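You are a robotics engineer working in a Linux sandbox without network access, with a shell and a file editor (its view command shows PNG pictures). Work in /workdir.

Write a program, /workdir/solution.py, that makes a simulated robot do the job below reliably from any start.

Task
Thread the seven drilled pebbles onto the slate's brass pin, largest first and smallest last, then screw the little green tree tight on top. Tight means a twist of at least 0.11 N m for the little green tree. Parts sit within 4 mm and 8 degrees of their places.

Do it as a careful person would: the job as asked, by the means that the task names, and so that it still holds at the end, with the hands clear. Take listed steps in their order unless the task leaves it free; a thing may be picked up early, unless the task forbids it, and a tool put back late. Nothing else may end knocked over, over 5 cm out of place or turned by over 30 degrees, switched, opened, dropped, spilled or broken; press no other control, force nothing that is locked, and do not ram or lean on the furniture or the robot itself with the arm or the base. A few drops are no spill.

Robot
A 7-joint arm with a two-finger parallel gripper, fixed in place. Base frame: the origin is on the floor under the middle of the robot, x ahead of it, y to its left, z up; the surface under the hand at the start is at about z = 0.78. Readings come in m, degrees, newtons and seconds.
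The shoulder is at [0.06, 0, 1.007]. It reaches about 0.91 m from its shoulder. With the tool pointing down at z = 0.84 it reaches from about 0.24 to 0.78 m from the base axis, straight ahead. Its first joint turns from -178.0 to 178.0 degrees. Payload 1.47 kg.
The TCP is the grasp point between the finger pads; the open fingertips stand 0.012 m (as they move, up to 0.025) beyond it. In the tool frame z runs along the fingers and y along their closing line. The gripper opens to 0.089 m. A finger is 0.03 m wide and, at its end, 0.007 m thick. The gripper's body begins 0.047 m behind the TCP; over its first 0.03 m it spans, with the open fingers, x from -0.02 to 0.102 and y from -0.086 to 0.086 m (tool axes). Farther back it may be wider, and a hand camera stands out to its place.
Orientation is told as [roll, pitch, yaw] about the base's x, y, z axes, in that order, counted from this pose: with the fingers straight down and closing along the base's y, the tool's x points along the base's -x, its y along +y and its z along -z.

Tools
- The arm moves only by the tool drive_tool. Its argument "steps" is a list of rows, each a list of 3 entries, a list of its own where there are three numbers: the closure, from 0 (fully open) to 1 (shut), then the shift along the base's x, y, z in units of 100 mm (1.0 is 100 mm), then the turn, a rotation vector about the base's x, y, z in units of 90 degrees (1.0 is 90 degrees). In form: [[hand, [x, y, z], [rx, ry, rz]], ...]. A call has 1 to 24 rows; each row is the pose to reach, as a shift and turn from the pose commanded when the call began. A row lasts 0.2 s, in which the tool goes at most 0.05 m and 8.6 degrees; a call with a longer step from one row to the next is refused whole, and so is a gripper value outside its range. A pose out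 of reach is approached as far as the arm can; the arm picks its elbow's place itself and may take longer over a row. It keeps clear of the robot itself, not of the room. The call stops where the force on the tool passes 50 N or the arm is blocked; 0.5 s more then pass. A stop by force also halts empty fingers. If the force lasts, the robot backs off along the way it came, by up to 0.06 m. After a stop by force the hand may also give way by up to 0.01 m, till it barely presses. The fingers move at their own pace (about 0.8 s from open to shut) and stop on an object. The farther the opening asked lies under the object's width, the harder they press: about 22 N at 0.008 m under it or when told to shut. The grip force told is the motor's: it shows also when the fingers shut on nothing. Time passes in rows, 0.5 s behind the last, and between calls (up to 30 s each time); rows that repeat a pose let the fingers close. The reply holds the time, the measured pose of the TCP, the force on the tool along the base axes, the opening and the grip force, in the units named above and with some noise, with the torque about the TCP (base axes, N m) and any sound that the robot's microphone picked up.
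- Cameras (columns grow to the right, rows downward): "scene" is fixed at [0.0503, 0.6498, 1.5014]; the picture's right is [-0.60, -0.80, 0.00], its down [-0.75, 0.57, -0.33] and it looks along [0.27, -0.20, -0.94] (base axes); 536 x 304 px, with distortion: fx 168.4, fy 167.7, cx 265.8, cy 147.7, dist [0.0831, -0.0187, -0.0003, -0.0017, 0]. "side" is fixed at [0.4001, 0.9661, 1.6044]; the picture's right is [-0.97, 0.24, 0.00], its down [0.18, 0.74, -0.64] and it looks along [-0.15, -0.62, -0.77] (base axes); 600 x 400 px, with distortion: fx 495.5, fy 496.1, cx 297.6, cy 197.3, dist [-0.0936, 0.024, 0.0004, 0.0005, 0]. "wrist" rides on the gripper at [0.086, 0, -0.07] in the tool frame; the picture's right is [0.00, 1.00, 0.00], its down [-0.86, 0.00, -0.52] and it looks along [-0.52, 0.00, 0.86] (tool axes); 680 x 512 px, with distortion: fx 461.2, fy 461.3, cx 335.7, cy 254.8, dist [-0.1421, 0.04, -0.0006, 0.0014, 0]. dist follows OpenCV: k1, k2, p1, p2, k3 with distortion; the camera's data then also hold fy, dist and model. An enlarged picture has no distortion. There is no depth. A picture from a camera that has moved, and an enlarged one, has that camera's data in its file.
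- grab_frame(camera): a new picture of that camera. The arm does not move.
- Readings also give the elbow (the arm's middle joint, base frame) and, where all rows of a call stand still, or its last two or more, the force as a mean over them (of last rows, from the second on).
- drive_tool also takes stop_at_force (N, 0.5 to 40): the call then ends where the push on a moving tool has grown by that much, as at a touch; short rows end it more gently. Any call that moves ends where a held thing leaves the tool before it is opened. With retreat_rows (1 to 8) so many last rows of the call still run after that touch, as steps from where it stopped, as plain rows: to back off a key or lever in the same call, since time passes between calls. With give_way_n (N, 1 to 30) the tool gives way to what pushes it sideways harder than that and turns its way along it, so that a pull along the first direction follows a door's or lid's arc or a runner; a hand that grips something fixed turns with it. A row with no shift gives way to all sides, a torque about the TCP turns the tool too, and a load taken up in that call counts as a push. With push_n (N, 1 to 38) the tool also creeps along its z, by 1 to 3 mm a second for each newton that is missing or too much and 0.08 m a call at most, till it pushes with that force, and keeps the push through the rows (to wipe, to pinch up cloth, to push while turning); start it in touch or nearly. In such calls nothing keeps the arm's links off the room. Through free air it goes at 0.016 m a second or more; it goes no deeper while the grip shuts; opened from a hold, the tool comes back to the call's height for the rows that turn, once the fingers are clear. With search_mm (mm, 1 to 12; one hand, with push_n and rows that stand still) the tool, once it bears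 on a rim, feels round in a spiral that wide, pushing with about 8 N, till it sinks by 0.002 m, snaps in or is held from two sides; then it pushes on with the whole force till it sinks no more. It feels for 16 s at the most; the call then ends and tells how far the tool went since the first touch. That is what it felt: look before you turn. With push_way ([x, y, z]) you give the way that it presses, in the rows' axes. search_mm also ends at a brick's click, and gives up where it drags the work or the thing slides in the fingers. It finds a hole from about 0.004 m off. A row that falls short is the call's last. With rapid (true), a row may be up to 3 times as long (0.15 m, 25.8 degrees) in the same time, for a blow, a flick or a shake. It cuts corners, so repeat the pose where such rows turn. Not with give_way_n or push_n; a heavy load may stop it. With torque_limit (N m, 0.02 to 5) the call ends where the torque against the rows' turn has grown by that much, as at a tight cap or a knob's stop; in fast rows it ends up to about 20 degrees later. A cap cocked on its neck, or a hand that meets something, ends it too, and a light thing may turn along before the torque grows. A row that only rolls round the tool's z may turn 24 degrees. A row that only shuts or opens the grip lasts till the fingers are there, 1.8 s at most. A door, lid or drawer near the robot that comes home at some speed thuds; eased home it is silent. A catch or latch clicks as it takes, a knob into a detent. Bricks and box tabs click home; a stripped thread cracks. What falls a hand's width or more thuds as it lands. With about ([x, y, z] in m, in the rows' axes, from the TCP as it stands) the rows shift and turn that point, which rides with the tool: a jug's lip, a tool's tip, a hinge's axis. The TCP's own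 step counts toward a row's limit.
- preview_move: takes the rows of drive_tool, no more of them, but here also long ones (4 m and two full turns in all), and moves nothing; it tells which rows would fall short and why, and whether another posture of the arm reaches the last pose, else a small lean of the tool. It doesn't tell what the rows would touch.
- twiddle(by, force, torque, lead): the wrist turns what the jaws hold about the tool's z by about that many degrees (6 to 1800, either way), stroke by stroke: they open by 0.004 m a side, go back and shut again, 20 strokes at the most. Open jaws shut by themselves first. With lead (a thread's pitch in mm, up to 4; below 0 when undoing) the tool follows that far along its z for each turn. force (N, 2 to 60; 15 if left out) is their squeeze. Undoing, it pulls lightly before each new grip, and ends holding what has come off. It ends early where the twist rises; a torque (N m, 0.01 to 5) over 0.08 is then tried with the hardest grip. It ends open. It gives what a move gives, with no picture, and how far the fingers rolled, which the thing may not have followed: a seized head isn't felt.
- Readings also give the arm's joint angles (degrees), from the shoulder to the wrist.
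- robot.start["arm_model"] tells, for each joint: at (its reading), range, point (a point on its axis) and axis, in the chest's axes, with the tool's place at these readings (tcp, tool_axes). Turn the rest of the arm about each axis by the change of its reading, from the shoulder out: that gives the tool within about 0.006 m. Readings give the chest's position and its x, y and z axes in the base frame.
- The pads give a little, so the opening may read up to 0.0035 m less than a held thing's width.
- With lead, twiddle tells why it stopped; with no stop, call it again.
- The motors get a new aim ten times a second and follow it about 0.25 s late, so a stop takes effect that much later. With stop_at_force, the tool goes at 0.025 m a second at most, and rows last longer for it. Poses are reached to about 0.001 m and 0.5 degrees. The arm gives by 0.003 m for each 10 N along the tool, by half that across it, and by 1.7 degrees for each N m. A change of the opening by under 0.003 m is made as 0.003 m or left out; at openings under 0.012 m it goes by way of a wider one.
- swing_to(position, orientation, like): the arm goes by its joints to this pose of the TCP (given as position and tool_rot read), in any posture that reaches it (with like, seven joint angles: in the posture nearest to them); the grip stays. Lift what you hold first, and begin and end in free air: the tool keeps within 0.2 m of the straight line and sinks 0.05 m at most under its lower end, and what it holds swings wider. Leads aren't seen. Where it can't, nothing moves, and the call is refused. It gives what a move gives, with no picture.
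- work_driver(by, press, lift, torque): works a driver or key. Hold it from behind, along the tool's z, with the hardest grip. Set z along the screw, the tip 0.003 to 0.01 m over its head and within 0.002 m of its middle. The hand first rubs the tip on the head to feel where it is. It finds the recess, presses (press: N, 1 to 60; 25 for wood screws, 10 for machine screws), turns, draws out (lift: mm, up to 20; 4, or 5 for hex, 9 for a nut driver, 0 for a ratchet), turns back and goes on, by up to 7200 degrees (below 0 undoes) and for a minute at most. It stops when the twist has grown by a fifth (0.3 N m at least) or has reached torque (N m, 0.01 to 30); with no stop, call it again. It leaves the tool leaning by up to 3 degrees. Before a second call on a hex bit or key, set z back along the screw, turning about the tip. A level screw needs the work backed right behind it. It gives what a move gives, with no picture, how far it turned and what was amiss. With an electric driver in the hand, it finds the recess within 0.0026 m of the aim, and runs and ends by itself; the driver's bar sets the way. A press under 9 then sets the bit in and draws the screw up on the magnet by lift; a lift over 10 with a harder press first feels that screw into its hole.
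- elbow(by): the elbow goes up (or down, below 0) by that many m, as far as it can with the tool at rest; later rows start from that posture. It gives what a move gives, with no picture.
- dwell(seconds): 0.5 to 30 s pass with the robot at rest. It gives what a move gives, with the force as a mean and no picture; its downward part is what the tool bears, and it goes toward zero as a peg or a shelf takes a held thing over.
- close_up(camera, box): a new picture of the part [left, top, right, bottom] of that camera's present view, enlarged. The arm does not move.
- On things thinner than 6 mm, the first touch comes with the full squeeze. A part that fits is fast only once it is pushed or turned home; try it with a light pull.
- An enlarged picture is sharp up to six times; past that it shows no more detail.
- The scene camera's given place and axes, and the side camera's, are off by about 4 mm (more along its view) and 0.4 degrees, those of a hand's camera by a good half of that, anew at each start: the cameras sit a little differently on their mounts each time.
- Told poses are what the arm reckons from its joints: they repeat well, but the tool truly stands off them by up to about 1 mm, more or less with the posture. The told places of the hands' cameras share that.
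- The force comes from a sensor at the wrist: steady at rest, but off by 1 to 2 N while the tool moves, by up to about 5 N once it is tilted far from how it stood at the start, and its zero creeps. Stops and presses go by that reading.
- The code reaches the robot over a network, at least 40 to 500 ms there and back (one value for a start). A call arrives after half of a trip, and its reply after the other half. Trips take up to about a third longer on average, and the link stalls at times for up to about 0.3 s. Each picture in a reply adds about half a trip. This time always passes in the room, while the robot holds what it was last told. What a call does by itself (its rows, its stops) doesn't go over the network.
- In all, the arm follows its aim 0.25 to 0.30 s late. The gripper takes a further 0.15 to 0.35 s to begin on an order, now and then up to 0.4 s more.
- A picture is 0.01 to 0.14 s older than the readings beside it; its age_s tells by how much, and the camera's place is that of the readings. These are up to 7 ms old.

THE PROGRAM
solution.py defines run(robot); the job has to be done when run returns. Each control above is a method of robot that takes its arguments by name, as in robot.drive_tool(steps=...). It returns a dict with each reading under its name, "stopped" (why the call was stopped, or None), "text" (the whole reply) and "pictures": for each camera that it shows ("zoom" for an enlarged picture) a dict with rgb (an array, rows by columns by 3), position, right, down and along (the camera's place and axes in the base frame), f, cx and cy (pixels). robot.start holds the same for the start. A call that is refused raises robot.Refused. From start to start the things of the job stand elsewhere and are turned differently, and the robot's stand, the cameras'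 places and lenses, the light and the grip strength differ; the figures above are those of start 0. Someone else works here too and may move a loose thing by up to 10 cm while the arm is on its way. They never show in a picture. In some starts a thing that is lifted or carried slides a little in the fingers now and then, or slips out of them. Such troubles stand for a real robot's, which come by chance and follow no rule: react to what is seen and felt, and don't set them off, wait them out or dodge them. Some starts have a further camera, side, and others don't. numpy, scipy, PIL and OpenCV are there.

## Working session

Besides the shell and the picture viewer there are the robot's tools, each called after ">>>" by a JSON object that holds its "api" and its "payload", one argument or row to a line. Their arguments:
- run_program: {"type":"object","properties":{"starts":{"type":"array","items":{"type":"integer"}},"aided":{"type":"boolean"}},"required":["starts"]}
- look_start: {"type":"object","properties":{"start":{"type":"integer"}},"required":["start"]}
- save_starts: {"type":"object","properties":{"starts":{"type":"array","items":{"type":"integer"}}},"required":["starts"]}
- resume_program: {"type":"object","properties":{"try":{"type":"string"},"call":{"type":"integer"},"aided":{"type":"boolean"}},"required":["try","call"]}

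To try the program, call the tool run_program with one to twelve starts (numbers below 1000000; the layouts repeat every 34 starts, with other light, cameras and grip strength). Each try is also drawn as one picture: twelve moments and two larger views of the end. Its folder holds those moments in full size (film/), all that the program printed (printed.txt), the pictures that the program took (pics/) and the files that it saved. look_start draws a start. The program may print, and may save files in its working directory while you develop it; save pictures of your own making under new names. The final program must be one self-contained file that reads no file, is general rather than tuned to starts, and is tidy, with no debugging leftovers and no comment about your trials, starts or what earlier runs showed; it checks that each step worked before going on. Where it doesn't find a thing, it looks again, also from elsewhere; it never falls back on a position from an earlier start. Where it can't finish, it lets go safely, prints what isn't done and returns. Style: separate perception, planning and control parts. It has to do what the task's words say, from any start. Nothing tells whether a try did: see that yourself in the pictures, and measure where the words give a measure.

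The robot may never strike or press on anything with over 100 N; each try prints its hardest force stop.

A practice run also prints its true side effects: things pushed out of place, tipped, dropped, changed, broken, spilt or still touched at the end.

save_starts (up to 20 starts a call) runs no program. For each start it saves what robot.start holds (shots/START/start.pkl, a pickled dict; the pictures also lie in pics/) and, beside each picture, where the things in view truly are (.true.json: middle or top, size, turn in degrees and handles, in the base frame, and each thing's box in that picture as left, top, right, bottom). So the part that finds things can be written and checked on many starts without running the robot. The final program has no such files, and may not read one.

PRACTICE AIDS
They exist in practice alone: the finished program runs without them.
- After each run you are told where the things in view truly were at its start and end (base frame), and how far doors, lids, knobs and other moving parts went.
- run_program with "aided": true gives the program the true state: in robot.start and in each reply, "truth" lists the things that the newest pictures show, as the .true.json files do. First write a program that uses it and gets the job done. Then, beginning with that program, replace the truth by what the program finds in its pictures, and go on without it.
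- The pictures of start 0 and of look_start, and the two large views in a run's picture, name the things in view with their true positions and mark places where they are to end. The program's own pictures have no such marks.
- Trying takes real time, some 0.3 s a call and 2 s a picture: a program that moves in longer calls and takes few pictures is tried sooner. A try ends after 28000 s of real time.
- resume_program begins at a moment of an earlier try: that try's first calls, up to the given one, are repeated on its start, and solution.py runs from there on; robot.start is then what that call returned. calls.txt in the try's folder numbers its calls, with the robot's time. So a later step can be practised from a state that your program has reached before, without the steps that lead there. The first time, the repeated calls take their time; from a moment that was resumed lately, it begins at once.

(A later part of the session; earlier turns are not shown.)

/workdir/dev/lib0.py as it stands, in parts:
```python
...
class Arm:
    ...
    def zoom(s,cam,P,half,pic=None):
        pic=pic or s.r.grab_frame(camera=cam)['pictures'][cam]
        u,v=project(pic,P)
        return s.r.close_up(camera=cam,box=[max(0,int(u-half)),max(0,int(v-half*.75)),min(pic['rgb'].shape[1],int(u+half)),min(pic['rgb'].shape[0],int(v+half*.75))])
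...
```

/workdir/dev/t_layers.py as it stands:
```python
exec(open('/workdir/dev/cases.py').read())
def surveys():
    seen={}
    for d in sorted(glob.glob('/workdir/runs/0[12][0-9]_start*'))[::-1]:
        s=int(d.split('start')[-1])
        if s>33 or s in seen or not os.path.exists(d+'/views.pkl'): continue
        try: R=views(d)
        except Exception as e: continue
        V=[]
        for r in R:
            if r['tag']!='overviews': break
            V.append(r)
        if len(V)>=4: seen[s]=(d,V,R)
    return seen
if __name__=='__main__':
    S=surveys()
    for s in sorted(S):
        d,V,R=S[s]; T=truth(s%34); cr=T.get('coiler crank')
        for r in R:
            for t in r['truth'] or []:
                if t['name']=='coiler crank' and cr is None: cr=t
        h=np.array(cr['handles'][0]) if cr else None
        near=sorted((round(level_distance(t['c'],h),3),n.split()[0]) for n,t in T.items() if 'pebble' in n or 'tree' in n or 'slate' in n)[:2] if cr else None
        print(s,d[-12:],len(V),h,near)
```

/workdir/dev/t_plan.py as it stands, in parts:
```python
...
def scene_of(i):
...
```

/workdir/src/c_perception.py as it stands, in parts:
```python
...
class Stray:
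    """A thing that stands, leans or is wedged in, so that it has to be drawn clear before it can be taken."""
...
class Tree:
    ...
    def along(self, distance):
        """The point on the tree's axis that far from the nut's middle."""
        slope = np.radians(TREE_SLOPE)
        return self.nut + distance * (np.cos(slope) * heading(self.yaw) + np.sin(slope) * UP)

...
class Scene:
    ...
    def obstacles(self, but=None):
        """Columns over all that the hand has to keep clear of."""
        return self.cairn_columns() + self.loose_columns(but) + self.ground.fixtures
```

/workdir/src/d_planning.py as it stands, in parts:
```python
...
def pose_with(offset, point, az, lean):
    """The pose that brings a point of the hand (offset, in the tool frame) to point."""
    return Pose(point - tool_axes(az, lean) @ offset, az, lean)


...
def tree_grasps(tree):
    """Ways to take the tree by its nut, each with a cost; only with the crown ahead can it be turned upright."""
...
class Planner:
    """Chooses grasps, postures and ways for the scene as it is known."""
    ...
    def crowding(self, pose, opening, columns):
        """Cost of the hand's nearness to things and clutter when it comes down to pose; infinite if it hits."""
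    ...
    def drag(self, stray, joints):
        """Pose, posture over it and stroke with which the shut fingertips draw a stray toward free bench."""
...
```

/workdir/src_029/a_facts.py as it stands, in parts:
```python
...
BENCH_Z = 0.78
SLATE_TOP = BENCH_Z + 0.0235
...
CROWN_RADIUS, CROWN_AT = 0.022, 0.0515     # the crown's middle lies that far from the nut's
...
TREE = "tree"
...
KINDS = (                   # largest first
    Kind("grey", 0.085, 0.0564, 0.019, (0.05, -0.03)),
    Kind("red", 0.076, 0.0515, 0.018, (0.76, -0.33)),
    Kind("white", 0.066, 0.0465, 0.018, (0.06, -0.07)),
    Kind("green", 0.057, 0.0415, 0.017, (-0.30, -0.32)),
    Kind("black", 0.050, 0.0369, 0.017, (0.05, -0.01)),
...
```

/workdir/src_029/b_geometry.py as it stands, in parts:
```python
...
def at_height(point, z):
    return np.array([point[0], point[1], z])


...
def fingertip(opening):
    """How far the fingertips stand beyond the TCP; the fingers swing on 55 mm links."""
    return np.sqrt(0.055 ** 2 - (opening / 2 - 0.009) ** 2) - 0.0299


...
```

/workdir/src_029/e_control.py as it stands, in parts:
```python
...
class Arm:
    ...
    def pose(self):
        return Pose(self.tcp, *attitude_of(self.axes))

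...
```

>>> {"api": "run_program", "payload": {
  "starts": [106,116,127,134,141,158,173,190,205,222,247,263]
}}

```text
start 106: the program ran to its end; ended at 513 s after 357 calls; force stops 0; side effects: none; picture: runs/031_start106/film.png
truly, at the start (base frame, m): slate cairn base middle [0.37, 0.453, 0.857], turned -45.0 degrees; grey drilled pebble middle [0.354, 0.292, 0.789], turned -91.0 degrees; red drilled pebble middle [0.254, 0.578, 0.789], turned -134.0 degrees; white drilled pebble middle [0.175, 0.452, 0.789], turned 134.0 degrees; green drilled pebble middle [0.575, 0.259, 0.788], turned -65.0 degrees; black drilled pebble middle [0.466, 0.359, 0.788], turned 162.0 degrees; yellow drilled pebble middle [0.509, 0.409, 0.788], turned 118.0 degrees; blue drilled pebble middle [0.258, 0.695, 0.788], turned 53.0 degrees; little green tree middle [0.464, 0.564, 0.799], turned -129.0 degrees
truly, at the end (base frame, m): slate cairn base middle [0.37, 0.453, 0.857], turned -45.0 degrees; grey drilled pebble middle [0.368, 0.453, 0.813], turned -57.0 degrees; red drilled pebble middle [0.368, 0.452, 0.831], turned 172.0 degrees; white drilled pebble middle [0.368, 0.454, 0.849], turned 122.0 degrees; green drilled pebble middle [0.368, 0.454, 0.867], turned -56.0 degrees; black drilled pebble middle [0.368, 0.454, 0.884], turned 121.0 degrees; yellow drilled pebble middle [0.368, 0.454, 0.9], turned 121.0 degrees; blue drilled pebble middle [0.369, 0.453, 0.916], turned 113.0 degrees; little green tree middle [0.464, 0.564, 0.799], turned -129.0 degrees; coiler crank middle [0.455, 0.613, 0.899], turned to 0.0 degrees (shut 0.0, open 360.0); bead dish middle [0.601, 0.601, 0.806], turned -45.0 degrees; coiler reel middle [0.444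, 0.727, 0.82], turned to 0.0 degrees (shut 0.0, open 360.0)
truly, parts that move: coiler crank turns from 0 (shut) to 360 (open) degrees: 0 at the start, 0 to 0 on the way, 0 at the end; coiler reel turns from 0 (shut) to 360 (open) degrees: 0 at the start, 0 to 0 on the way, 0 at the end; turntable switch slides from 0 (shut) to 16 (open) mm: 0 at the start, 0 to 0 on the way, 0 at the end; start key of the curing cabinet slides from 0 (shut) to 2 (open) mm: -0 at the start, -0 to -0 on the way, -0 at the end; bead scale tare button slides from 0 (shut) to 2 (open) mm: -0 at the start, -0 to -0 on the way, -0 at the end; curing cabinet door turns from 0 (shut) to 100 (open) degrees: 0 at the start, 0 to 0 on the way, 0 at the end
Not done, as there is no way to get at it. Not on the pin: tree. The tree is not screwed tight.

start 116: the program ran to its end; ended at 764 s after 443 calls; force stops 0; side effects: none; picture: runs/031_start116/film.png
truly, at the start (base frame, m): slate cairn base middle [0.288, 0.443, 0.857], turned -29.0 degrees; grey drilled pebble middle [0.528, 0.229, 0.789], turned -100.0 degrees; red drilled pebble middle [0.132, 0.564, 0.789], turned 27.0 degrees; white drilled pebble middle [0.204, 0.695, 0.789], turned 81.0 degrees; green drilled pebble middle [0.368, 0.239, 0.788], turned 117.0 degrees; black drilled pebble middle [0.339, 0.545, 0.788], turned 135.0 degrees; yellow drilled pebble middle [0.411, 0.29, 0.788], turned 141.0 degrees; blue drilled pebble middle [0.263, 0.606, 0.788], turned -154.0 degrees; little green tree middle [0.047, 0.47, 0.799], turned -11.0 degrees; coiler crank middle [0.384, 0.613, 0.899], turned to 0.0 degrees (shut 0.0, open 360.0)
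truly, at the end (base frame, m): slate cairn base middle [0.288, 0.444, 0.857], turned -30.0 degrees; grey drilled pebble middle [0.287, 0.443, 0.813], turned -53.0 degrees; red drilled pebble middle [0.286, 0.443, 0.831], turned 1.0 degrees; white drilled pebble middle [0.287, 0.443, 0.849], turned 128.0 degrees; green drilled pebble middle [0.287, 0.442, 0.867], turned 127.0 degrees; black drilled pebble middle [0.287, 0.443, 0.884], turned 174.0 degrees; yellow drilled pebble middle [0.287, 0.443, 0.9], turned 176.0 degrees; blue drilled pebble middle [0.287, 0.443, 0.916], turned -180.0 degrees; little green tree middle [0.287, 0.443, 0.959], turned -94.0 degrees; coiler crank middle [0.384, 0.613, 0.899], turned to 0.0 degrees (shut 0.0, open 360.0); coiler reel middle [0.373, 0.727, 0.82], turned to 0.0 degrees (shut 0.0, open 360.0); bead dish middle [0.53, 0.601, 0.806], turned -45.0 degrees
truly, parts that move: coiler crank turns from 0 (shut) to 360 (open) degrees: 0 at the start, 0 to 0 on the way, 0 at the end; coiler reel turns from 0 (shut) to 360 (open) degrees: 0 at the start, 0 to 0 on the way, 0 at the end; bead scale tare button slides from 0 (shut) to 2 (open) mm: -0 at the start, -0 to -0 on the way, -0 at the end; start key of the curing cabinet slides from 0 (shut) to 2 (open) mm: -0 at the start, -0 to -0 on the way, -0 at the end; curing cabinet door turns from 0 (shut) to 100 (open) degrees: 0 at the start, 0 to 0 on the way, 0 at the end; turntable switch slides from 0 (shut) to 16 (open) mm: 0 at the start, 0 to 0 on the way, 0 at the end
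Done: the pebbles are on the pin and the tree is tight.

start 127: the program ran to its end; ended at 796 s after 395 calls; force stops 0; side effects: none; picture: runs/031_start127/film.png
truly, at the start (base frame, m): slate cairn base middle [0.299, 0.447, 0.857], turned -128.0 degrees; grey drilled pebble middle [0.441, 0.355, 0.789], turned 113.0 degrees; red drilled pebble middle [0.377, 0.548, 0.789], turned -42.0 degrees; white drilled pebble middle [0.171, 0.595, 0.789], turned -5.0 degrees; green drilled pebble middle [0.597, 0.278, 0.788], turned -110.0 degrees; black drilled pebble middle [0.564, 0.401, 0.788], turned -4.0 degrees; yellow drilled pebble middle [0.512, 0.264, 0.788], turned 127.0 degrees; blue drilled pebble middle [0.134, 0.511, 0.788], turned 25.0 degrees; little green tree middle [0.511, 0.522, 0.799], turned 54.0 degrees
truly, at the end (base frame, m): slate cairn base middle [0.299, 0.447, 0.857], turned -129.0 degrees; grey drilled pebble middle [0.298, 0.448, 0.813], turned 176.0 degrees; red drilled pebble middle [0.297, 0.449, 0.831], turned -6.0 degrees; white drilled pebble middle [0.298, 0.447, 0.849], turned -5.0 degrees; green drilled pebble middle [0.297, 0.448, 0.867], turned -51.0 degrees; black drilled pebble middle [0.298, 0.448, 0.884], turned -5.0 degrees; yellow drilled pebble middle [0.298, 0.448, 0.9], turned 128.0 degrees; blue drilled pebble middle [0.298, 0.447, 0.916], turned -55.0 degrees; little green tree middle [0.298, 0.449, 0.959], turned 78.0 degrees; coiler crank middle [0.525, 0.613, 0.899], turned to 0.0 degrees (shut 0.0, open 360.0)
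truly, parts that move: coiler crank turns from 0 (shut) to 360 (open) degrees: 0 at the start, 0 to 0 on the way, 0 at the end; coiler reel turns from 0 (shut) to 360 (open) degrees: 0 at the start, 0 to 0 on the way, 0 at the end; turntable switch slides from 0 (shut) to 16 (open) mm: 0 at the start, 0 to 0 on the way, 0 at the end; start key of the curing cabinet slides from 0 (shut) to 2 (open) mm: -0 at the start, -0 to -0 on the way, -0 at the end; curing cabinet door turns from 0 (shut) to 100 (open) degrees: 0 at the start, 0 to 0 on the way, 0 at the end; curing time switch slides from 0 (shut) to 16 (open) mm: 0 at the start, 0 to 0 on the way, 0 at the end
Done: the pebbles are on the pin and the tree is tight.

start 134: the program ran to its end; ended at 768 s after 415 calls; force stops 0; side effects: none; picture: runs/031_start134/film.png
truly, at the start (base frame, m): slate cairn base middle [0.253, 0.486, 0.857], turned -48.0 degrees; grey drilled pebble middle [0.208, 0.345, 0.789], turned -135.0 degrees; red drilled pebble middle [0.163, 0.578, 0.789], turned 76.0 degrees; white drilled pebble middle [-0.047, 0.631, 0.789], turned -60.0 degrees; green drilled pebble middle [0.447, 0.348, 0.788], turned -11.0 degrees; black drilled pebble middle [0.411, 0.425, 0.788], turned 78.0 degrees; yellow drilled pebble middle [0.122, 0.388, 0.788], turned 159.0 degrees; blue drilled pebble middle [0.099, 0.668, 0.788], turned 27.0 degrees; little green tree middle [0.298, 0.587, 0.799], turned 146.0 degrees
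truly, at the end (base frame, m): slate cairn base middle [0.253, 0.486, 0.857], turned -48.0 degrees; grey drilled pebble middle [0.251, 0.486, 0.813], turned -46.0 degrees; red drilled pebble middle [0.251, 0.485, 0.831], turned 95.0 degrees; white drilled pebble middle [0.251, 0.486, 0.849], turned -49.0 degrees; green drilled pebble middle [0.251, 0.486, 0.867], turned -46.0 degrees; black drilled pebble middle [0.251, 0.486, 0.884], turned 47.0 degrees; yellow drilled pebble middle [0.252, 0.486, 0.9], turned 130.0 degrees; blue drilled pebble middle [0.251, 0.485, 0.916], turned 0.0 degrees; little green tree middle [0.251, 0.486, 0.959], turned 66.0 degrees; coiler crank middle [0.348, 0.649, 0.899], turned to 0.0 degrees (shut 0.0, open 360.0); coiler reel middle [0.337, 0.762, 0.82], turned to 0.0 degrees (shut 0.0, open 360.0); bead dish middle [0.495, 0.637, 0.806], turned -45.0 degrees
truly, parts that move: coiler crank turns from 0 (shut) to 360 (open) degrees: 0 at the start, 0 to 0 on the way, 0 at the end; coiler reel turns from 0 (shut) to 360 (open) degrees: 0 at the start, 0 to 0 on the way, 0 at the end; turntable switch slides from 0 (shut) to 16 (open) mm: 0 at the start, 0 to 0 on the way, 0 at the end; start key of the curing cabinet slides from 0 (shut) to 2 (open) mm: -0 at the start, -0 to -0 on the way, -0 at the end; bead scale tare button slides from 0 (shut) to 2 (open) mm: -0 at the start, -0 to -0 on the way, -0 at the end; curing cabinet door turns from 0 (shut) to 100 (open) degrees: 0 at the start, 0 to 0 on the way, 0 at the end
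Done: the pebbles are on the pin and the tree is tight.

start 141: the program ran to its end; ended at 746 s after 404 calls; force stops 0; side effects: none; picture: runs/031_start141/film.png
truly, at the start (base frame, m): slate cairn base middle [0.529, 0.412, 0.857], turned -44.0 degrees; grey drilled pebble middle [0.569, 0.216, 0.789], turned 162.0 degrees; red drilled pebble middle [0.395, 0.616, 0.789], turned -39.0 degrees; white drilled pebble middle [0.237, 0.526, 0.789], turned -27.0 degrees; green drilled pebble middle [0.702, 0.349, 0.788], turned 146.0 degrees; black drilled pebble middle [0.768, 0.222, 0.788], turned -68.0 degrees; yellow drilled pebble middle [0.346, 0.454, 0.788], turned -32.0 degrees; blue drilled pebble middle [0.333, 0.586, 0.788], turned 144.0 degrees; little green tree middle [0.489, 0.298, 0.799], turned -66.0 degrees
truly, at the end (base frame, m): slate cairn base middle [0.529, 0.413, 0.857], turned -45.0 degrees; grey drilled pebble middle [0.525, 0.412, 0.813], turned 156.0 degrees; red drilled pebble middle [0.526, 0.413, 0.831], turned -69.0 degrees; white drilled pebble middle [0.526, 0.412, 0.849], turned -76.0 degrees; green drilled pebble middle [0.527, 0.412, 0.867], turned -162.0 degrees; black drilled pebble middle [0.527, 0.412, 0.884], turned 17.0 degrees; yellow drilled pebble middle [0.526, 0.411, 0.9], turned -72.0 degrees; blue drilled pebble middle [0.527, 0.411, 0.916], turned 102.0 degrees; little green tree middle [0.527, 0.412, 0.959], turned -176.0 degrees; coiler crank middle [0.596, 0.613, 0.899], turned to 0.0 degrees (shut 0.0, open 360.0)
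truly, parts that move: coiler crank turns from 0 (shut) to 360 (open) degrees: 0 at the start, 0 to 0 on the way, 0 at the end; coiler reel turns from 0 (shut) to 360 (open) degrees: 0 at the start, 0 to 0 on the way, 0 at the end; turntable switch slides from 0 (shut) to 16 (open) mm: 0 at the start, 0 to 0 on the way, 0 at the end; bead scale tare button slides from 0 (shut) to 2 (open) mm: -0 at the start, -0 to -0 on the way, -0 at the end; curing cabinet door turns from 0 (shut) to 100 (open) degrees: 0 at the start, 0 to 0 on the way, 0 at the end
Done: the pebbles are on the pin and the tree is tight.

start 158: the program ran to its end; ended at 732 s after 399 calls; force stops 0; side effects: none; picture: runs/031_start158/film.png
truly, at the start (base frame, m): slate cairn base middle [0.404, 0.401, 0.857], turned -139.0 degrees; grey drilled pebble middle [0.462, 0.139, 0.789], turned -128.0 degrees; red drilled pebble middle [0.088, 0.541, 0.789], turned 20.0 degrees; white drilled pebble middle [0.248, 0.485, 0.789], turned 101.0 degrees; green drilled pebble middle [0.406, 0.226, 0.788], turned 28.0 degrees; black drilled pebble middle [0.505, 0.324, 0.788], turned 154.0 degrees; yellow drilled pebble middle [0.341, 0.513, 0.788], turned -84.0 degrees; blue drilled pebble middle [0.16, 0.449, 0.788], turned -179.0 degrees; little green tree middle [0.237, 0.362, 0.799], turned 85.0 degrees; coiler crank middle [0.455, 0.542, 0.899], turned to 0.0 degrees (shut 0.0, open 360.0)
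truly, at the end (base frame, m): slate cairn base middle [0.404, 0.401, 0.857], turned -139.0 degrees; grey drilled pebble middle [0.404, 0.403, 0.813], turned -64.0 degrees; red drilled pebble middle [0.403, 0.404, 0.831], turned -57.0 degrees; white drilled pebble middle [0.403, 0.404, 0.849], turned 113.0 degrees; green drilled pebble middle [0.403, 0.403, 0.867], turned 118.0 degrees; black drilled pebble middle [0.403, 0.403, 0.884], turned -155.0 degrees; yellow drilled pebble middle [0.402, 0.403, 0.9], turned -106.0 degrees; blue drilled pebble middle [0.402, 0.403, 0.916], turned 157.0 degrees; little green tree middle [0.403, 0.403, 0.959], turned 49.0 degrees; coiler crank middle [0.455, 0.542, 0.899], turned to 0.0 degrees (shut 0.0, open 360.0); bead dish middle [0.601, 0.53, 0.806], turned -45.0 degrees; coiler reel middle [0.444, 0.656, 0.82], turned to 0.0 degrees (shut 0.0, open 360.0); pliers middle [0.699, 0.391, 0.788], turned 45.0 degrees; twisted copper offcut middle [0.553, 0.631, 0.781], turned -45.0 degrees
truly, parts that move: coiler crank turns from 0 (shut) to 360 (open) degrees: 0 at the start, 0 to 0 on the way, 0 at the end; curing cabinet door turns from 0 (shut) to 100 (open) degrees: 0 at the start, 0 to 0 on the way, 0 at the end; coiler reel turns from 0 (shut) to 360 (open) degrees: 0 at the start, 0 to 0 on the way, 0 at the end; turntable switch slides from 0 (shut) to 16 (open) mm: 0 at the start, 0 to 0 on the way, 0 at the end; turntable plate turns from 0 (shut) to 360 (open) degrees: 0 at the start, 0 to 0 on the way, 0 at the end; bead scale tare button slides from 0 (shut) to 2 (open) mm: -0 at the start, -0 to -0 on the way, -0 at the end
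Done: the pebbles are on the pin and the tree is tight.

start 173: the program ran to its end; ended at 883 s after 591 calls; force stops 0; side effects: none; picture: runs/031_start173/film.png
truly, at the start (base frame, m): slate cairn base middle [0.492, 0.556, 0.857], turned -69.0 degrees; grey drilled pebble middle [0.443, 0.374, 0.789], turned -101.0 degrees; red drilled pebble middle [0.359, 0.441, 0.789], turned -126.0 degrees; white drilled pebble middle [0.146, 0.745, 0.789], turned 98.0 degrees; green drilled pebble middle [0.607, 0.469, 0.788], turned -157.0 degrees; black drilled pebble middle [0.292, 0.483, 0.788], turned 28.0 degrees; yellow drilled pebble middle [0.305, 0.618, 0.788], turned -34.0 degrees; blue drilled pebble middle [0.235, 0.565, 0.788], turned 72.0 degrees; little green tree middle [0.584, 0.286, 0.799], turned 40.0 degrees; tree pendant in its resin mould middle [0.742, 0.467, 0.786], turned -45.0 degrees; coiler crank middle [0.49, 0.719, 0.899], turned to 0.0 degrees (shut 0.0, open 360.0)
truly, at the end (base frame, m): slate cairn base middle [0.492, 0.557, 0.857], turned -69.0 degrees; grey drilled pebble middle [0.49, 0.556, 0.813], turned -78.0 degrees; red drilled pebble middle [0.49, 0.558, 0.831], turned -78.0 degrees; white drilled pebble middle [0.491, 0.557, 0.849], turned 101.0 degrees; green drilled pebble middle [0.491, 0.556, 0.867], turned 166.0 degrees; black drilled pebble middle [0.491, 0.557, 0.884], turned 0.0 degrees; yellow drilled pebble middle [0.49, 0.556, 0.9], turned -58.0 degrees; blue drilled pebble middle [0.49, 0.556, 0.916], turned 86.0 degrees; little green tree middle [0.49, 0.557, 0.959], turned 95.0 degrees; coiler crank middle [0.49, 0.719, 0.899], turned to 0.0 degrees (shut 0.0, open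 360.0)
truly, parts that move: coiler crank turns from 0 (shut) to 360 (open) degrees: 0 at the start, 0 to 0 on the way, 0 at the end; bead scale tare button slides from 0 (shut) to 2 (open) mm: -0 at the start, -0 to -0 on the way, -0 at the end; coiler reel turns from 0 (shut) to 360 (open) degrees: 0 at the start, 0 to 0 on the way, 0 at the end; turntable switch slides from 0 (shut) to 16 (open) mm: 0 at the start, 0 to 0 on the way, 0 at the end; curing cabinet door turns from 0 (shut) to 100 (open) degrees: 0 at the start, 0 to 0 on the way, 0 at the end; start key of the curing cabinet slides from 0 (shut) to 2 (open) mm: -0 at the start, -0 to -0 on the way, -0 at the end
Done: the pebbles are on the pin and the tree is tight.

start 190: the program ran to its end; ended at 668 s after 384 calls; force stops 0; side effects: none; picture: runs/031_start190/film.png
truly, at the start (base frame, m): slate cairn base middle [0.385, 0.532, 0.857], turned 56.0 degrees; grey drilled pebble middle [0.126, 0.516, 0.789], turned -26.0 degrees; red drilled pebble middle [0.343, 0.663, 0.789], turned 43.0 degrees; white drilled pebble middle [0.277, 0.58, 0.789], turned 43.0 degrees; green drilled pebble middle [0.588, 0.304, 0.788], turned -88.0 degrees; black drilled pebble middle [0.479, 0.424, 0.788], turned 136.0 degrees; yellow drilled pebble middle [0.242, 0.477, 0.788], turned -162.0 degrees; blue drilled pebble middle [0.237, 0.698, 0.788], turned 56.0 degrees; little green tree middle [0.36, 0.347, 0.799], turned 66.0 degrees
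truly, at the end (base frame, m): slate cairn base middle [0.385, 0.533, 0.857], turned 56.0 degrees; grey drilled pebble middle [0.388, 0.531, 0.813], turned -7.0 degrees; red drilled pebble middle [0.386, 0.531, 0.831], turned -5.0 degrees; white drilled pebble middle [0.387, 0.531, 0.849], turned -6.0 degrees; green drilled pebble middle [0.387, 0.531, 0.867], turned -55.0 degrees; black drilled pebble middle [0.387, 0.531, 0.884], turned 126.0 degrees; yellow drilled pebble middle [0.387, 0.531, 0.9], turned 170.0 degrees; blue drilled pebble middle [0.387, 0.531, 0.916], turned -5.0 degrees; little green tree middle [0.386, 0.531, 0.959], turned 48.0 degrees; coiler crank middle [0.454, 0.684, 0.899], turned to 0.0 degrees (shut 0.0, open 360.0)
truly, parts that move: coiler crank turns from 0 (shut) to 360 (open) degrees: 0 at the start, 0 to 0 on the way, 0 at the end; coiler reel turns from 0 (shut) to 360 (open) degrees: 0 at the start, 0 to 0 on the way, 0 at the end; turntable switch slides from 0 (shut) to 16 (open) mm: 0 at the start, 0 to 0 on the way, 0 at the end; bead scale tare button slides from 0 (shut) to 2 (open) mm: -0 at the start, -0 to -0 on the way, -0 at the end; curing cabinet door turns from 0 (shut) to 100 (open) degrees: 0 at the start, 0 to 0 on the way, 0 at the end
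Done: the pebbles are on the pin and the tree is tight.

start 205: the program ran to its end; ended at 696 s after 425 calls; force stops 0; side effects: none; picture: runs/031_start205/film.png
truly, at the start (base frame, m): slate cairn base middle [0.288, 0.601, 0.857], turned 65.0 degrees; grey drilled pebble middle [0.385, 0.29, 0.789], turned -11.0 degrees; red drilled pebble middle [0.285, 0.402, 0.789], turned -15.0 degrees; white drilled pebble middle [0.027, 0.627, 0.789], turned 68.0 degrees; green drilled pebble middle [0.517, 0.451, 0.788], turned 64.0 degrees; black drilled pebble middle [0.175, 0.479, 0.788], turned -3.0 degrees; yellow drilled pebble middle [0.356, 0.467, 0.788], turned 33.0 degrees; blue drilled pebble middle [0.152, 0.703, 0.788], turned -20.0 degrees; little green tree middle [0.455, 0.53, 0.799], turned 179.0 degrees; coiler crank middle [0.384, 0.684, 0.899], turned to 0.0 degrees (shut 0.0, open 360.0)
truly, at the end (base frame, m): slate cairn base middle [0.288, 0.601, 0.857], turned 65.0 degrees; grey drilled pebble middle [0.29, 0.6, 0.813], turned 5.0 degrees; red drilled pebble middle [0.289, 0.6, 0.831], turned -43.0 degrees; white drilled pebble middle [0.29, 0.599, 0.849], turned 2.0 degrees; green drilled pebble middle [0.29, 0.599, 0.867], turned 145.0 degrees; black drilled pebble middle [0.29, 0.6, 0.884], turned -43.0 degrees; yellow drilled pebble middle [0.29, 0.6, 0.9], turned 116.0 degrees; blue drilled pebble middle [0.29, 0.6, 0.916], turned -89.0 degrees; little green tree middle [0.29, 0.599, 0.959], turned -156.0 degrees; coiler crank middle [0.384, 0.684, 0.899], turned to 0.0 degrees (shut 0.0, open 360.0)
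truly, parts that move: coiler crank turns from 0 (shut) to 360 (open) degrees: 0 at the start, 0 to 0 on the way, 0 at the end; coiler reel turns from 0 (shut) to 360 (open) degrees: 0 at the start, 0 to 0 on the way, 0 at the end; turntable switch slides from 0 (shut) to 16 (open) mm: 0 at the start, 0 to 0 on the way, 0 at the end; bead scale tare button slides from 0 (shut) to 2 (open) mm: -0 at the start, -0 to -0 on the way, -0 at the end
Done: the pebbles are on the pin and the tree is tight.

start 222: the program ran to its end; ended at 843 s after 385 calls; force stops 0; side effects: none; picture: runs/031_start222/film.png
truly, at the start (base frame, m): slate cairn base middle [0.33, 0.501, 0.857], turned 2.0 degrees; grey drilled pebble middle [0.184, 0.399, 0.789], turned 61.0 degrees; red drilled pebble middle [0.056, 0.508, 0.789], turned 93.0 degrees; white drilled pebble middle [0.061, 0.704, 0.789], turned 150.0 degrees; green drilled pebble middle [0.418, 0.26, 0.788], turned -91.0 degrees; black drilled pebble middle [0.278, 0.355, 0.788], turned -169.0 degrees; yellow drilled pebble middle [0.14, 0.458, 0.788], turned 44.0 degrees; blue drilled pebble middle [0.233, 0.598, 0.788], turned -88.0 degrees; little green tree middle [0.456, 0.391, 0.799], turned -88.0 degrees; coiler crank middle [0.384, 0.613, 0.899], turned to 0.0 degrees (shut 0.0, open 360.0)
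truly, at the end (base frame, m): slate cairn base middle [0.33, 0.502, 0.857], turned 1.0 degrees; grey drilled pebble middle [0.329, 0.501, 0.813], turned 127.0 degrees; red drilled pebble middle [0.328, 0.5, 0.831], turned -7.0 degrees; white drilled pebble middle [0.33, 0.501, 0.849], turned 130.0 degrees; green drilled pebble middle [0.33, 0.501, 0.867], turned -52.0 degrees; black drilled pebble middle [0.33, 0.5, 0.884], turned 178.0 degrees; yellow drilled pebble middle [0.331, 0.5, 0.9], turned -6.0 degrees; blue drilled pebble middle [0.33, 0.5, 0.916], turned -172.0 degrees; little green tree middle [0.33, 0.5, 0.959], turned -157.0 degrees; coiler crank middle [0.384, 0.613, 0.899], turned to 0.0 degrees (shut 0.0, open 360.0); bead dish middle [0.53, 0.601, 0.806], turned -45.0 degrees; coiler reel middle [0.373, 0.727, 0.82], turned to 0.0 degrees (shut 0.0, open 360.0); pliers middle [0.628, 0.462, 0.788], turned 45.0 degrees
truly, parts that move: coiler crank turns from 0 (shut) to 360 (open) degrees: 0 at the start, 0 to 0 on the way, 0 at the end; curing cabinet door turns from 0 (shut) to 100 (open) degrees: 0 at the start, 0 to 0 on the way, 0 at the end; coiler reel turns from 0 (shut) to 360 (open) degrees: 0 at the start, 0 to 0 on the way, 0 at the end; turntable switch slides from 0 (shut) to 16 (open) mm: 0 at the start, 0 to 0 on the way, 0 at the end; bead scale tare button slides from 0 (shut) to 2 (open) mm: -0 at the start, -0 to -0 on the way, -0 at the end
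Done: the pebbles are on the pin and the tree is tight.

start 247: the program ran to its end; ended at 742 s after 381 calls; force stops 0; side effects: none; picture: runs/031_start247/film.png
truly, at the start (base frame, m): slate cairn base middle [0.45, 0.572, 0.857], turned -145.0 degrees; grey drilled pebble middle [0.376, 0.308, 0.789], turned -89.0 degrees; red drilled pebble middle [0.27, 0.588, 0.789], turned -87.0 degrees; white drilled pebble middle [0.187, 0.664, 0.789], turned -5.0 degrees; green drilled pebble middle [0.52, 0.388, 0.788], turned -41.0 degrees; black drilled pebble middle [0.651, 0.381, 0.788], turned -63.0 degrees; yellow drilled pebble middle [0.23, 0.446, 0.788], turned -152.0 degrees; blue drilled pebble middle [0.193, 0.49, 0.788], turned 29.0 degrees; little green tree middle [0.307, 0.419, 0.799], turned 90.0 degrees; coiler crank middle [0.455, 0.684, 0.899], turned to 0.0 degrees (shut 0.0, open 360.0)
truly, at the end (base frame, m): slate cairn base middle [0.451, 0.573, 0.857], turned -146.0 degrees; grey drilled pebble middle [0.45, 0.575, 0.813], turned -160.0 degrees; red drilled pebble middle [0.451, 0.576, 0.831], turned -91.0 degrees; white drilled pebble middle [0.451, 0.575, 0.849], turned 2.0 degrees; green drilled pebble middle [0.451, 0.575, 0.867], turned -93.0 degrees; black drilled pebble middle [0.45, 0.575, 0.884], turned -80.0 degrees; yellow drilled pebble middle [0.45, 0.576, 0.9], turned -178.0 degrees; blue drilled pebble middle [0.45, 0.575, 0.916], turned -61.0 degrees; little green tree middle [0.451, 0.575, 0.959], turned 92.0 degrees; coiler crank middle [0.455, 0.684, 0.899], turned to 0.0 degrees (shut 0.0, open 360.0)
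truly, parts that move: coiler crank turns from 0 (shut) to 360 (open) degrees: 0 at the start, 0 to 0 on the way, 0 at the end; coiler reel turns from 0 (shut) to 360 (open) degrees: 0 at the start, 0 to 0 on the way, 0 at the end; turntable switch slides from 0 (shut) to 16 (open) mm: 0 at the start, 0 to 0 on the way, 0 at the end; curing cabinet door turns from 0 (shut) to 100 (open) degrees: 0 at the start, 0 to 0 on the way, 0 at the end; bead scale tare button slides from 0 (shut) to 2 (open) mm: -0 at the start, -0 to -0 on the way, -0 at the end
Done: the pebbles are on the pin and the tree is tight.

start 263: the program ran to its end; ended at 807 s after 437 calls; force stops 0; side effects: none; picture: runs/031_start263/film.png
truly, at the start (base frame, m): slate cairn base middle [0.299, 0.447, 0.857], turned -128.0 degrees; grey drilled pebble middle [0.441, 0.355, 0.789], turned 113.0 degrees; red drilled pebble middle [0.377, 0.548, 0.789], turned -42.0 degrees; white drilled pebble middle [0.171, 0.595, 0.789], turned -5.0 degrees; green drilled pebble middle [0.597, 0.278, 0.788], turned -110.0 degrees; black drilled pebble middle [0.564, 0.401, 0.788], turned -4.0 degrees; yellow drilled pebble middle [0.512, 0.264, 0.788], turned 127.0 degrees; blue drilled pebble middle [0.134, 0.511, 0.788], turned 25.0 degrees; little green tree middle [0.511, 0.522, 0.799], turned 54.0 degrees; coiler crank middle [0.525, 0.613, 0.899], turned to 0.0 degrees (shut 0.0, open 360.0)
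truly, at the end (base frame, m): slate cairn base middle [0.299, 0.447, 0.857], turned -129.0 degrees; grey drilled pebble middle [0.297, 0.449, 0.813], turned 175.0 degrees; red drilled pebble middle [0.298, 0.45, 0.831], turned -41.0 degrees; white drilled pebble middle [0.298, 0.449, 0.849], turned -55.0 degrees; green drilled pebble middle [0.298, 0.45, 0.867], turned -48.0 degrees; black drilled pebble middle [0.298, 0.449, 0.884], turned -5.0 degrees; yellow drilled pebble middle [0.299, 0.449, 0.9], turned 121.0 degrees; blue drilled pebble middle [0.298, 0.448, 0.916], turned -55.0 degrees; little green tree middle [0.298, 0.449, 0.959], turned 68.0 degrees; coiler crank middle [0.525, 0.613, 0.899], turned to 0.0 degrees (shut 0.0, open 360.0)
truly, parts that move: coiler crank turns from 0 (shut) to 360 (open) degrees: 0 at the start, 0 to 0 on the way, 0 at the end; coiler reel turns from 0 (shut) to 360 (open) degrees: 0 at the start, 0 to 0 on the way, 0 at the end; start key of the curing cabinet slides from 0 (shut) to 2 (open) mm: -0 at the start, -0 to -0 on the way, -0 at the end; turntable switch slides from 0 (shut) to 16 (open) mm: 0 at the start, 0 to 0 on the way, 0 at the end; curing cabinet door turns from 0 (shut) to 100 (open) degrees: 0 at the start, 0 to 0 on the way, 0 at the end; bead scale tare button slides from 0 (shut) to 2 (open) mm: -0 at the start, -0 to -0 on the way, -0 at the end
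Done: the pebbles are on the pin and the tree is tight.
```

```bash
cd /workdir && ls runs/031_start106/pics | tail -6; tail -8 runs/031_start106/calls.txt | cut -c1-200; grep -A14 '!! drag' runs/029_start4/log.txt | head -40 | cut -c1-220; python3 - <<'EOF'
import cv2,glob
F=sorted(glob.glob('/workdir/runs/031_start106/pics/*.png'))
a=cv2.imread(F[-1]); print(a.shape)
G=sorted(glob.glob('/workdir/runs/031_start106/film/*')); print(G)
EOF
```

```text
397_wrist.json
397_wrist.png
399_wrist.json
399_wrist.png
401_zoom.json
401_zoom.png
350 505.8 s close_up
351 507.4 s swing_to
352 507.4 s grab_frame
353 509.0 s swing_to
354 509.0 s grab_frame
355 511.0 s swing_to
356 511.0 s close_up
357 512.8 s swing_to
!! drag Stray(place=array([0.4631, 0.5631, 0.7982]), edge=None, stroke=0.045) Pose(tcp=array([0.4495, 0.5631, 0.8337]), az=0, lean=60) [ 0.0225 -0.039   0.    ]
   route 2
swing 55.3 [0.447, 0.5504, 0.9981] [10.1, 30.7, -147.5] F [-0.4, -0.3, -0.1] M [0.04, -0.07, 0.01] op 0.0888 q [62, 24, -1, 90, -31, 48, 48] [ 63.  24.  -3.  89. -30.  48.  48.]   
swing 57.5 [0.4497, 0.5632, 0.9875] [0.2, 59.9, -179.9] F [-0.7, -0.3, 0.0] M [0.03, -0.04, 0.02] op 0.0888 q [73, 30, -6, 90, -68, 57, 108] [ 73.  30.  -5.  90. -69.  57. 108.]   
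drive 59.9 [0.4496, 0.5631, 0.9876] [0.2, 59.9, -179.8] F [-0.7, -0.3, 0.0] M [0.03, -0.05, 0.01] op 0.0 q [73, 30, -6, 90, -68, 57, 108]    
drive 64.5 [0.4498, 0.5632, 0.8988] [0.3, 59.9, -179.8] F [-0.6, -0.4, 0.2] M [0.02, -0.01, 0.02] op 0.0 q [74, 37, -7, 92, -73, 53, 118] {'stop_at_force': 3}   
drive 70.2 [0.4493, 0.5636, 0.8516] [0.3, 59.9, -179.8] F [-0.7, -0.3, 0.2] M [0.03, -0.02, 0.01] op 0.0 q [74, 42, -7, 91, -76, 52, 123] {'stop_at_force': 2}   
drive 73.9 [0.4491, 0.5632, 0.8267] [0.3, 59.9, -179.8] F [-0.5, -0.1, 0.7] M [0.0, -0.01, -0.01] op 0.0 q [74, 45, -8, 91, -77, 51, 126] {'stop_at_force': 2} stopped in row 15: the force on the tool changed by as much a
drive 77.9 [0.4715, 0.5239, 0.8249] [0.2, 60.0, -179.9] F [-0.6, -0.5, 2.8] M [0.05, -0.04, 0.01] op 0.0 q [72, 41, -10, 98, -81, 47, 129] {'push_n': 3, 'push_way': [0, 0, -1]}   
drive 80.1 [0.472, 0.5243, 0.9868] [0.2, 59.9, -179.8] F [-0.5, -0.2, 0.1] M [0.02, -0.03, -0.01] op 0.0 q [71, 25, -7, 98, -71, 53, 110]    
!! trouble: it lies awkwardly
== fetch
drive 82.2 [0.472, 0.5243, 0.9867] [0.2, 59.9, -179.8] F [-0.4, -0.3, 0.2] M [0.02, -0.01, 0.01] op 0.0159 q [71, 25, -7, 98, -71, 53, 110]    
drive 84.4 [0.472, 0.5243, 0.9866] [0.2, 59.9, -179.8] F [-0.3, -0.1, 0.2] M [0.01, 0.0, -0.01] op 0.0888 q [71, 25, -7, 98, -71, 53, 110]    
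   route 1
(513, 680, 3)
['/workdir/runs/031_start106/film/00_0s.png', '/workdir/runs/031_start106/film/01_26s.png', '/workdir/runs/031_start106/film/02_50s.png', '/workdir/runs/031_start106/film/03_79s.png', '/workdir/runs/031_start106/film/04_102s.png', '/workdir/runs/031_start106/film/05_132s.png', '/workdir/runs/031_start106/film/06_166s.png', '/workdir/runs/031_start106/film/07_209s.png', '/workdir/runs/031_start106/film/08_260s.png', '/workdir/runs/031_start106/film/09_342s.png', '/workdir/runs/031_start106/film/10_422s.png', '/workdir/runs/031_start106/film/11_513s.png']
```

View /workdir/runs/031_start106/film.png

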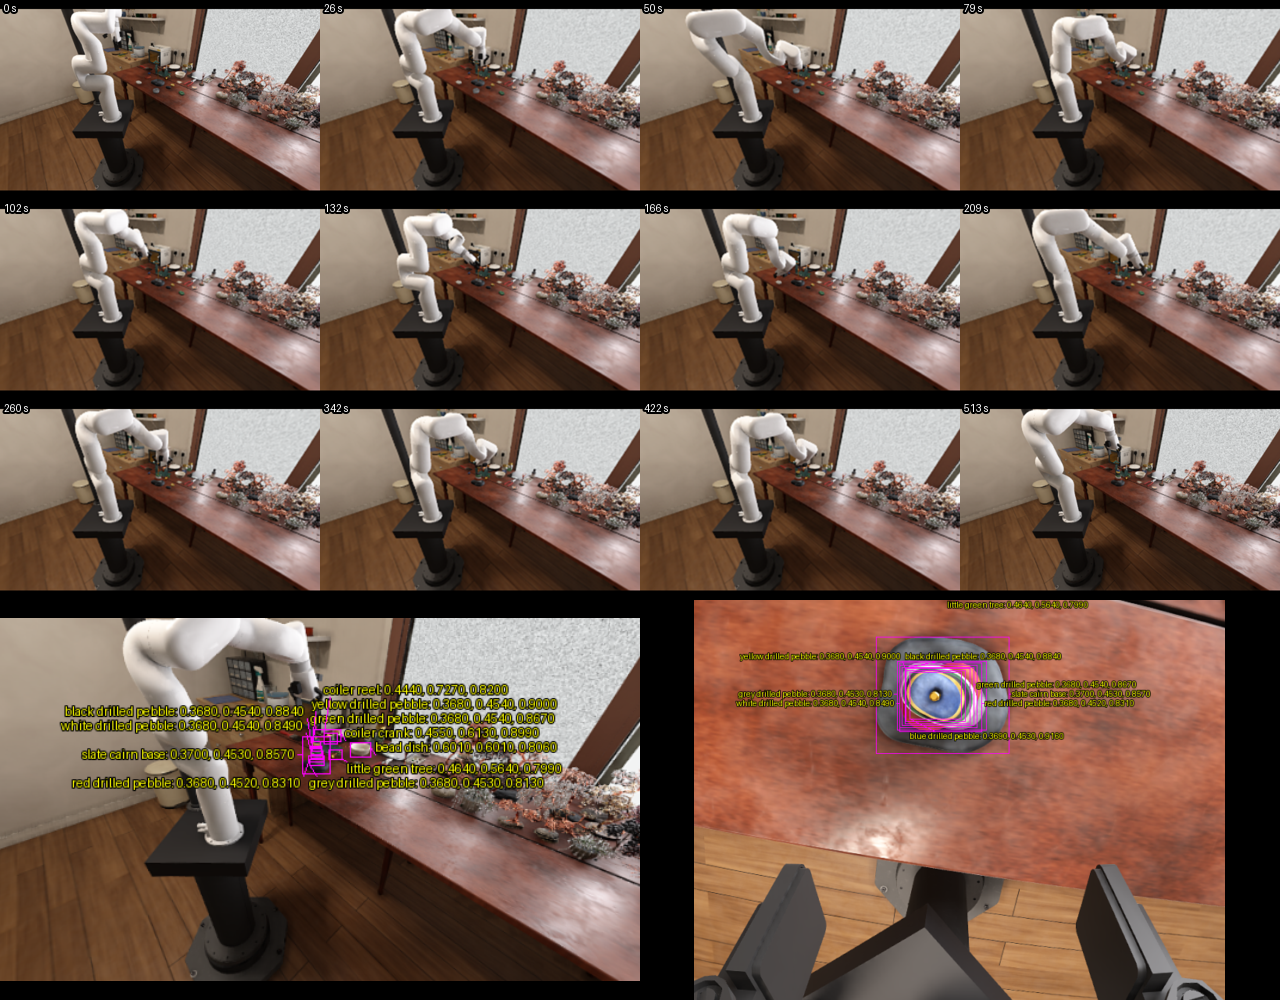

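```bash
cd /workdir && cat > dev/t_106.py <<'EOF'
exec(open("/workdir/dev/t_plan.py").read().rsplit("if __name__",1)[0])
s,K,S=scene_of(4); P=Planner(K,S); q=np.array(s['joint angles']); S.bench_places.append(at_height(S.pin,BENCH_Z))
for k in KINDS: S.loose.pop(k.name); S.stacked.append(k)
th=S.loose.pop(TREE); print(th, th.place, 'crown', th.along(CROWN_AT)); print(np.array(S.ground.fixtures)); print(S.pin, H[4])
for n in range(3):
    P.drags=n; print(P.drag(Stray(th.place),q))
cols=S.obstacles()
for name,pt in (('mid',th.place),('nut',th.nut),('crown',th.along(CROWN_AT))):
  for lean in (0,25,45,60):
    corner=np.array([-0.015 if lean else 0,0,fingertip(0)])
    print(name,lean,[ (az,round(c,1)) for az in range(0,360,15) for c in [P.crowding(pose_with(corner,at_height(pt,SLATE_TOP+0.005),az,lean),0,cols)] if c<99])
print([(round(c,1),round(g.pose.az),g.pose.lean,round(P.crowding(g.pose,g.opening,cols),1)) for c,g in tree_grasps(th) if P.crowding(g.pose,g.opening,cols)<99])
EOF
python3 dev/t_106.py; python3 - <<'EOF'
import cv2,glob,numpy as np
F=sorted(glob.glob('/workdir/runs/031_start106/pics/*zoom.png'))
a=cv2.imread(F[-1]); W=sorted(glob.glob('/workdir/runs/031_start106/pics/*wrist.png')); b=cv2.imread(W[-1])
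cv2.imwrite('/workdir/dev/a.jpg',np.hstack([a[:512],b[:512]]))
EOF
```

```text
Tree(nut=array([0.447, 0.544, 0.794]), yaw=51.0, score=1) [0.463 0.564 0.798] crown [0.479 0.583 0.803]
[[0.451 0.616 0.923 0.017]
 [0.459 0.607 0.923 0.017]
 [0.469 0.598 0.923 0.017]
 [0.477 0.59  0.923 0.017]
 [0.341 0.726 0.88  0.02 ]
 [0.366 0.701 0.88  0.02 ]
 [0.391 0.676 0.88  0.02 ]
 [0.416 0.651 0.88  0.02 ]
 [0.437 0.63  0.88  0.02 ]
 [0.441 0.726 0.87  0.04 ]]
[0.369 0.453 0.934] [0.47  0.598 0.91 ]
(Pose(tcp=array([0.449, 0.564, 0.834]), az=0, lean=60), array([ 73.017,  29.781,  -5.228,  90.287, -68.643,  57.17 , 108.245]), array([-0.039, -0.023,  0.   ]))
(Pose(tcp=array([0.47 , 0.552, 0.834]), az=120, lean=60), array([  34.271,   37.609,    4.521,   77.669,   62.242,   70.233, -108.329]), array([-0.   , -0.045,  0.   ]))
(Pose(tcp=array([0.449, 0.564, 0.834]), az=0, lean=60), array([ 73.017,  29.781,  -5.228,  90.287, -68.643,  57.17 , 108.245]), array([-0.045,  0.   ,  0.   ]))
mid 0 []
mid 25 []
mid 45 [(0, np.float64(7.1))]
mid 60 [(0, np.float64(5.6)), (120, np.float64(6.1)), (135, np.float64(9.8)), (150, np.float64(13.5))]
nut 0 []
nut 25 [(0, np.float64(3.9)), (15, np.float64(2.0)), (30, np.float64(2.1)), (45, np.float64(2.5)), (60, np.float64(2.4)), (75, np.float64(1.7)), (90, np.float64(1.7)), (105, np.float64(1.2)), (120, np.float64(0.4)), (135, np.float64(2.4))]
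nut 45 [(0, np.float64(2.6)), (105, np.float64(0.5)), (120, np.float64(1.2)), (135, np.float64(3.5)), (150, np.float64(6.4)), (345, np.float64(3.9))]
nut 60 [(105, np.float64(1.3)), (120, np.float64(1.7)), (135, np.float64(4.8)), (150, np.float64(9.8)), (165, np.float64(10.9)), (345, np.float64(2.5))]
crown 0 []
crown 25 []
crown 45 []
crown 60 []
[(6.0, 18, 10, np.float64(5.6)), (6.3, 198, -30, np.float64(2.9)), (6.1, 198, -15, np.float64(4.5)), (6.3, 264, -30, np.float64(2.0)), (6.1, 264, -15, np.float64(2.0))]
```

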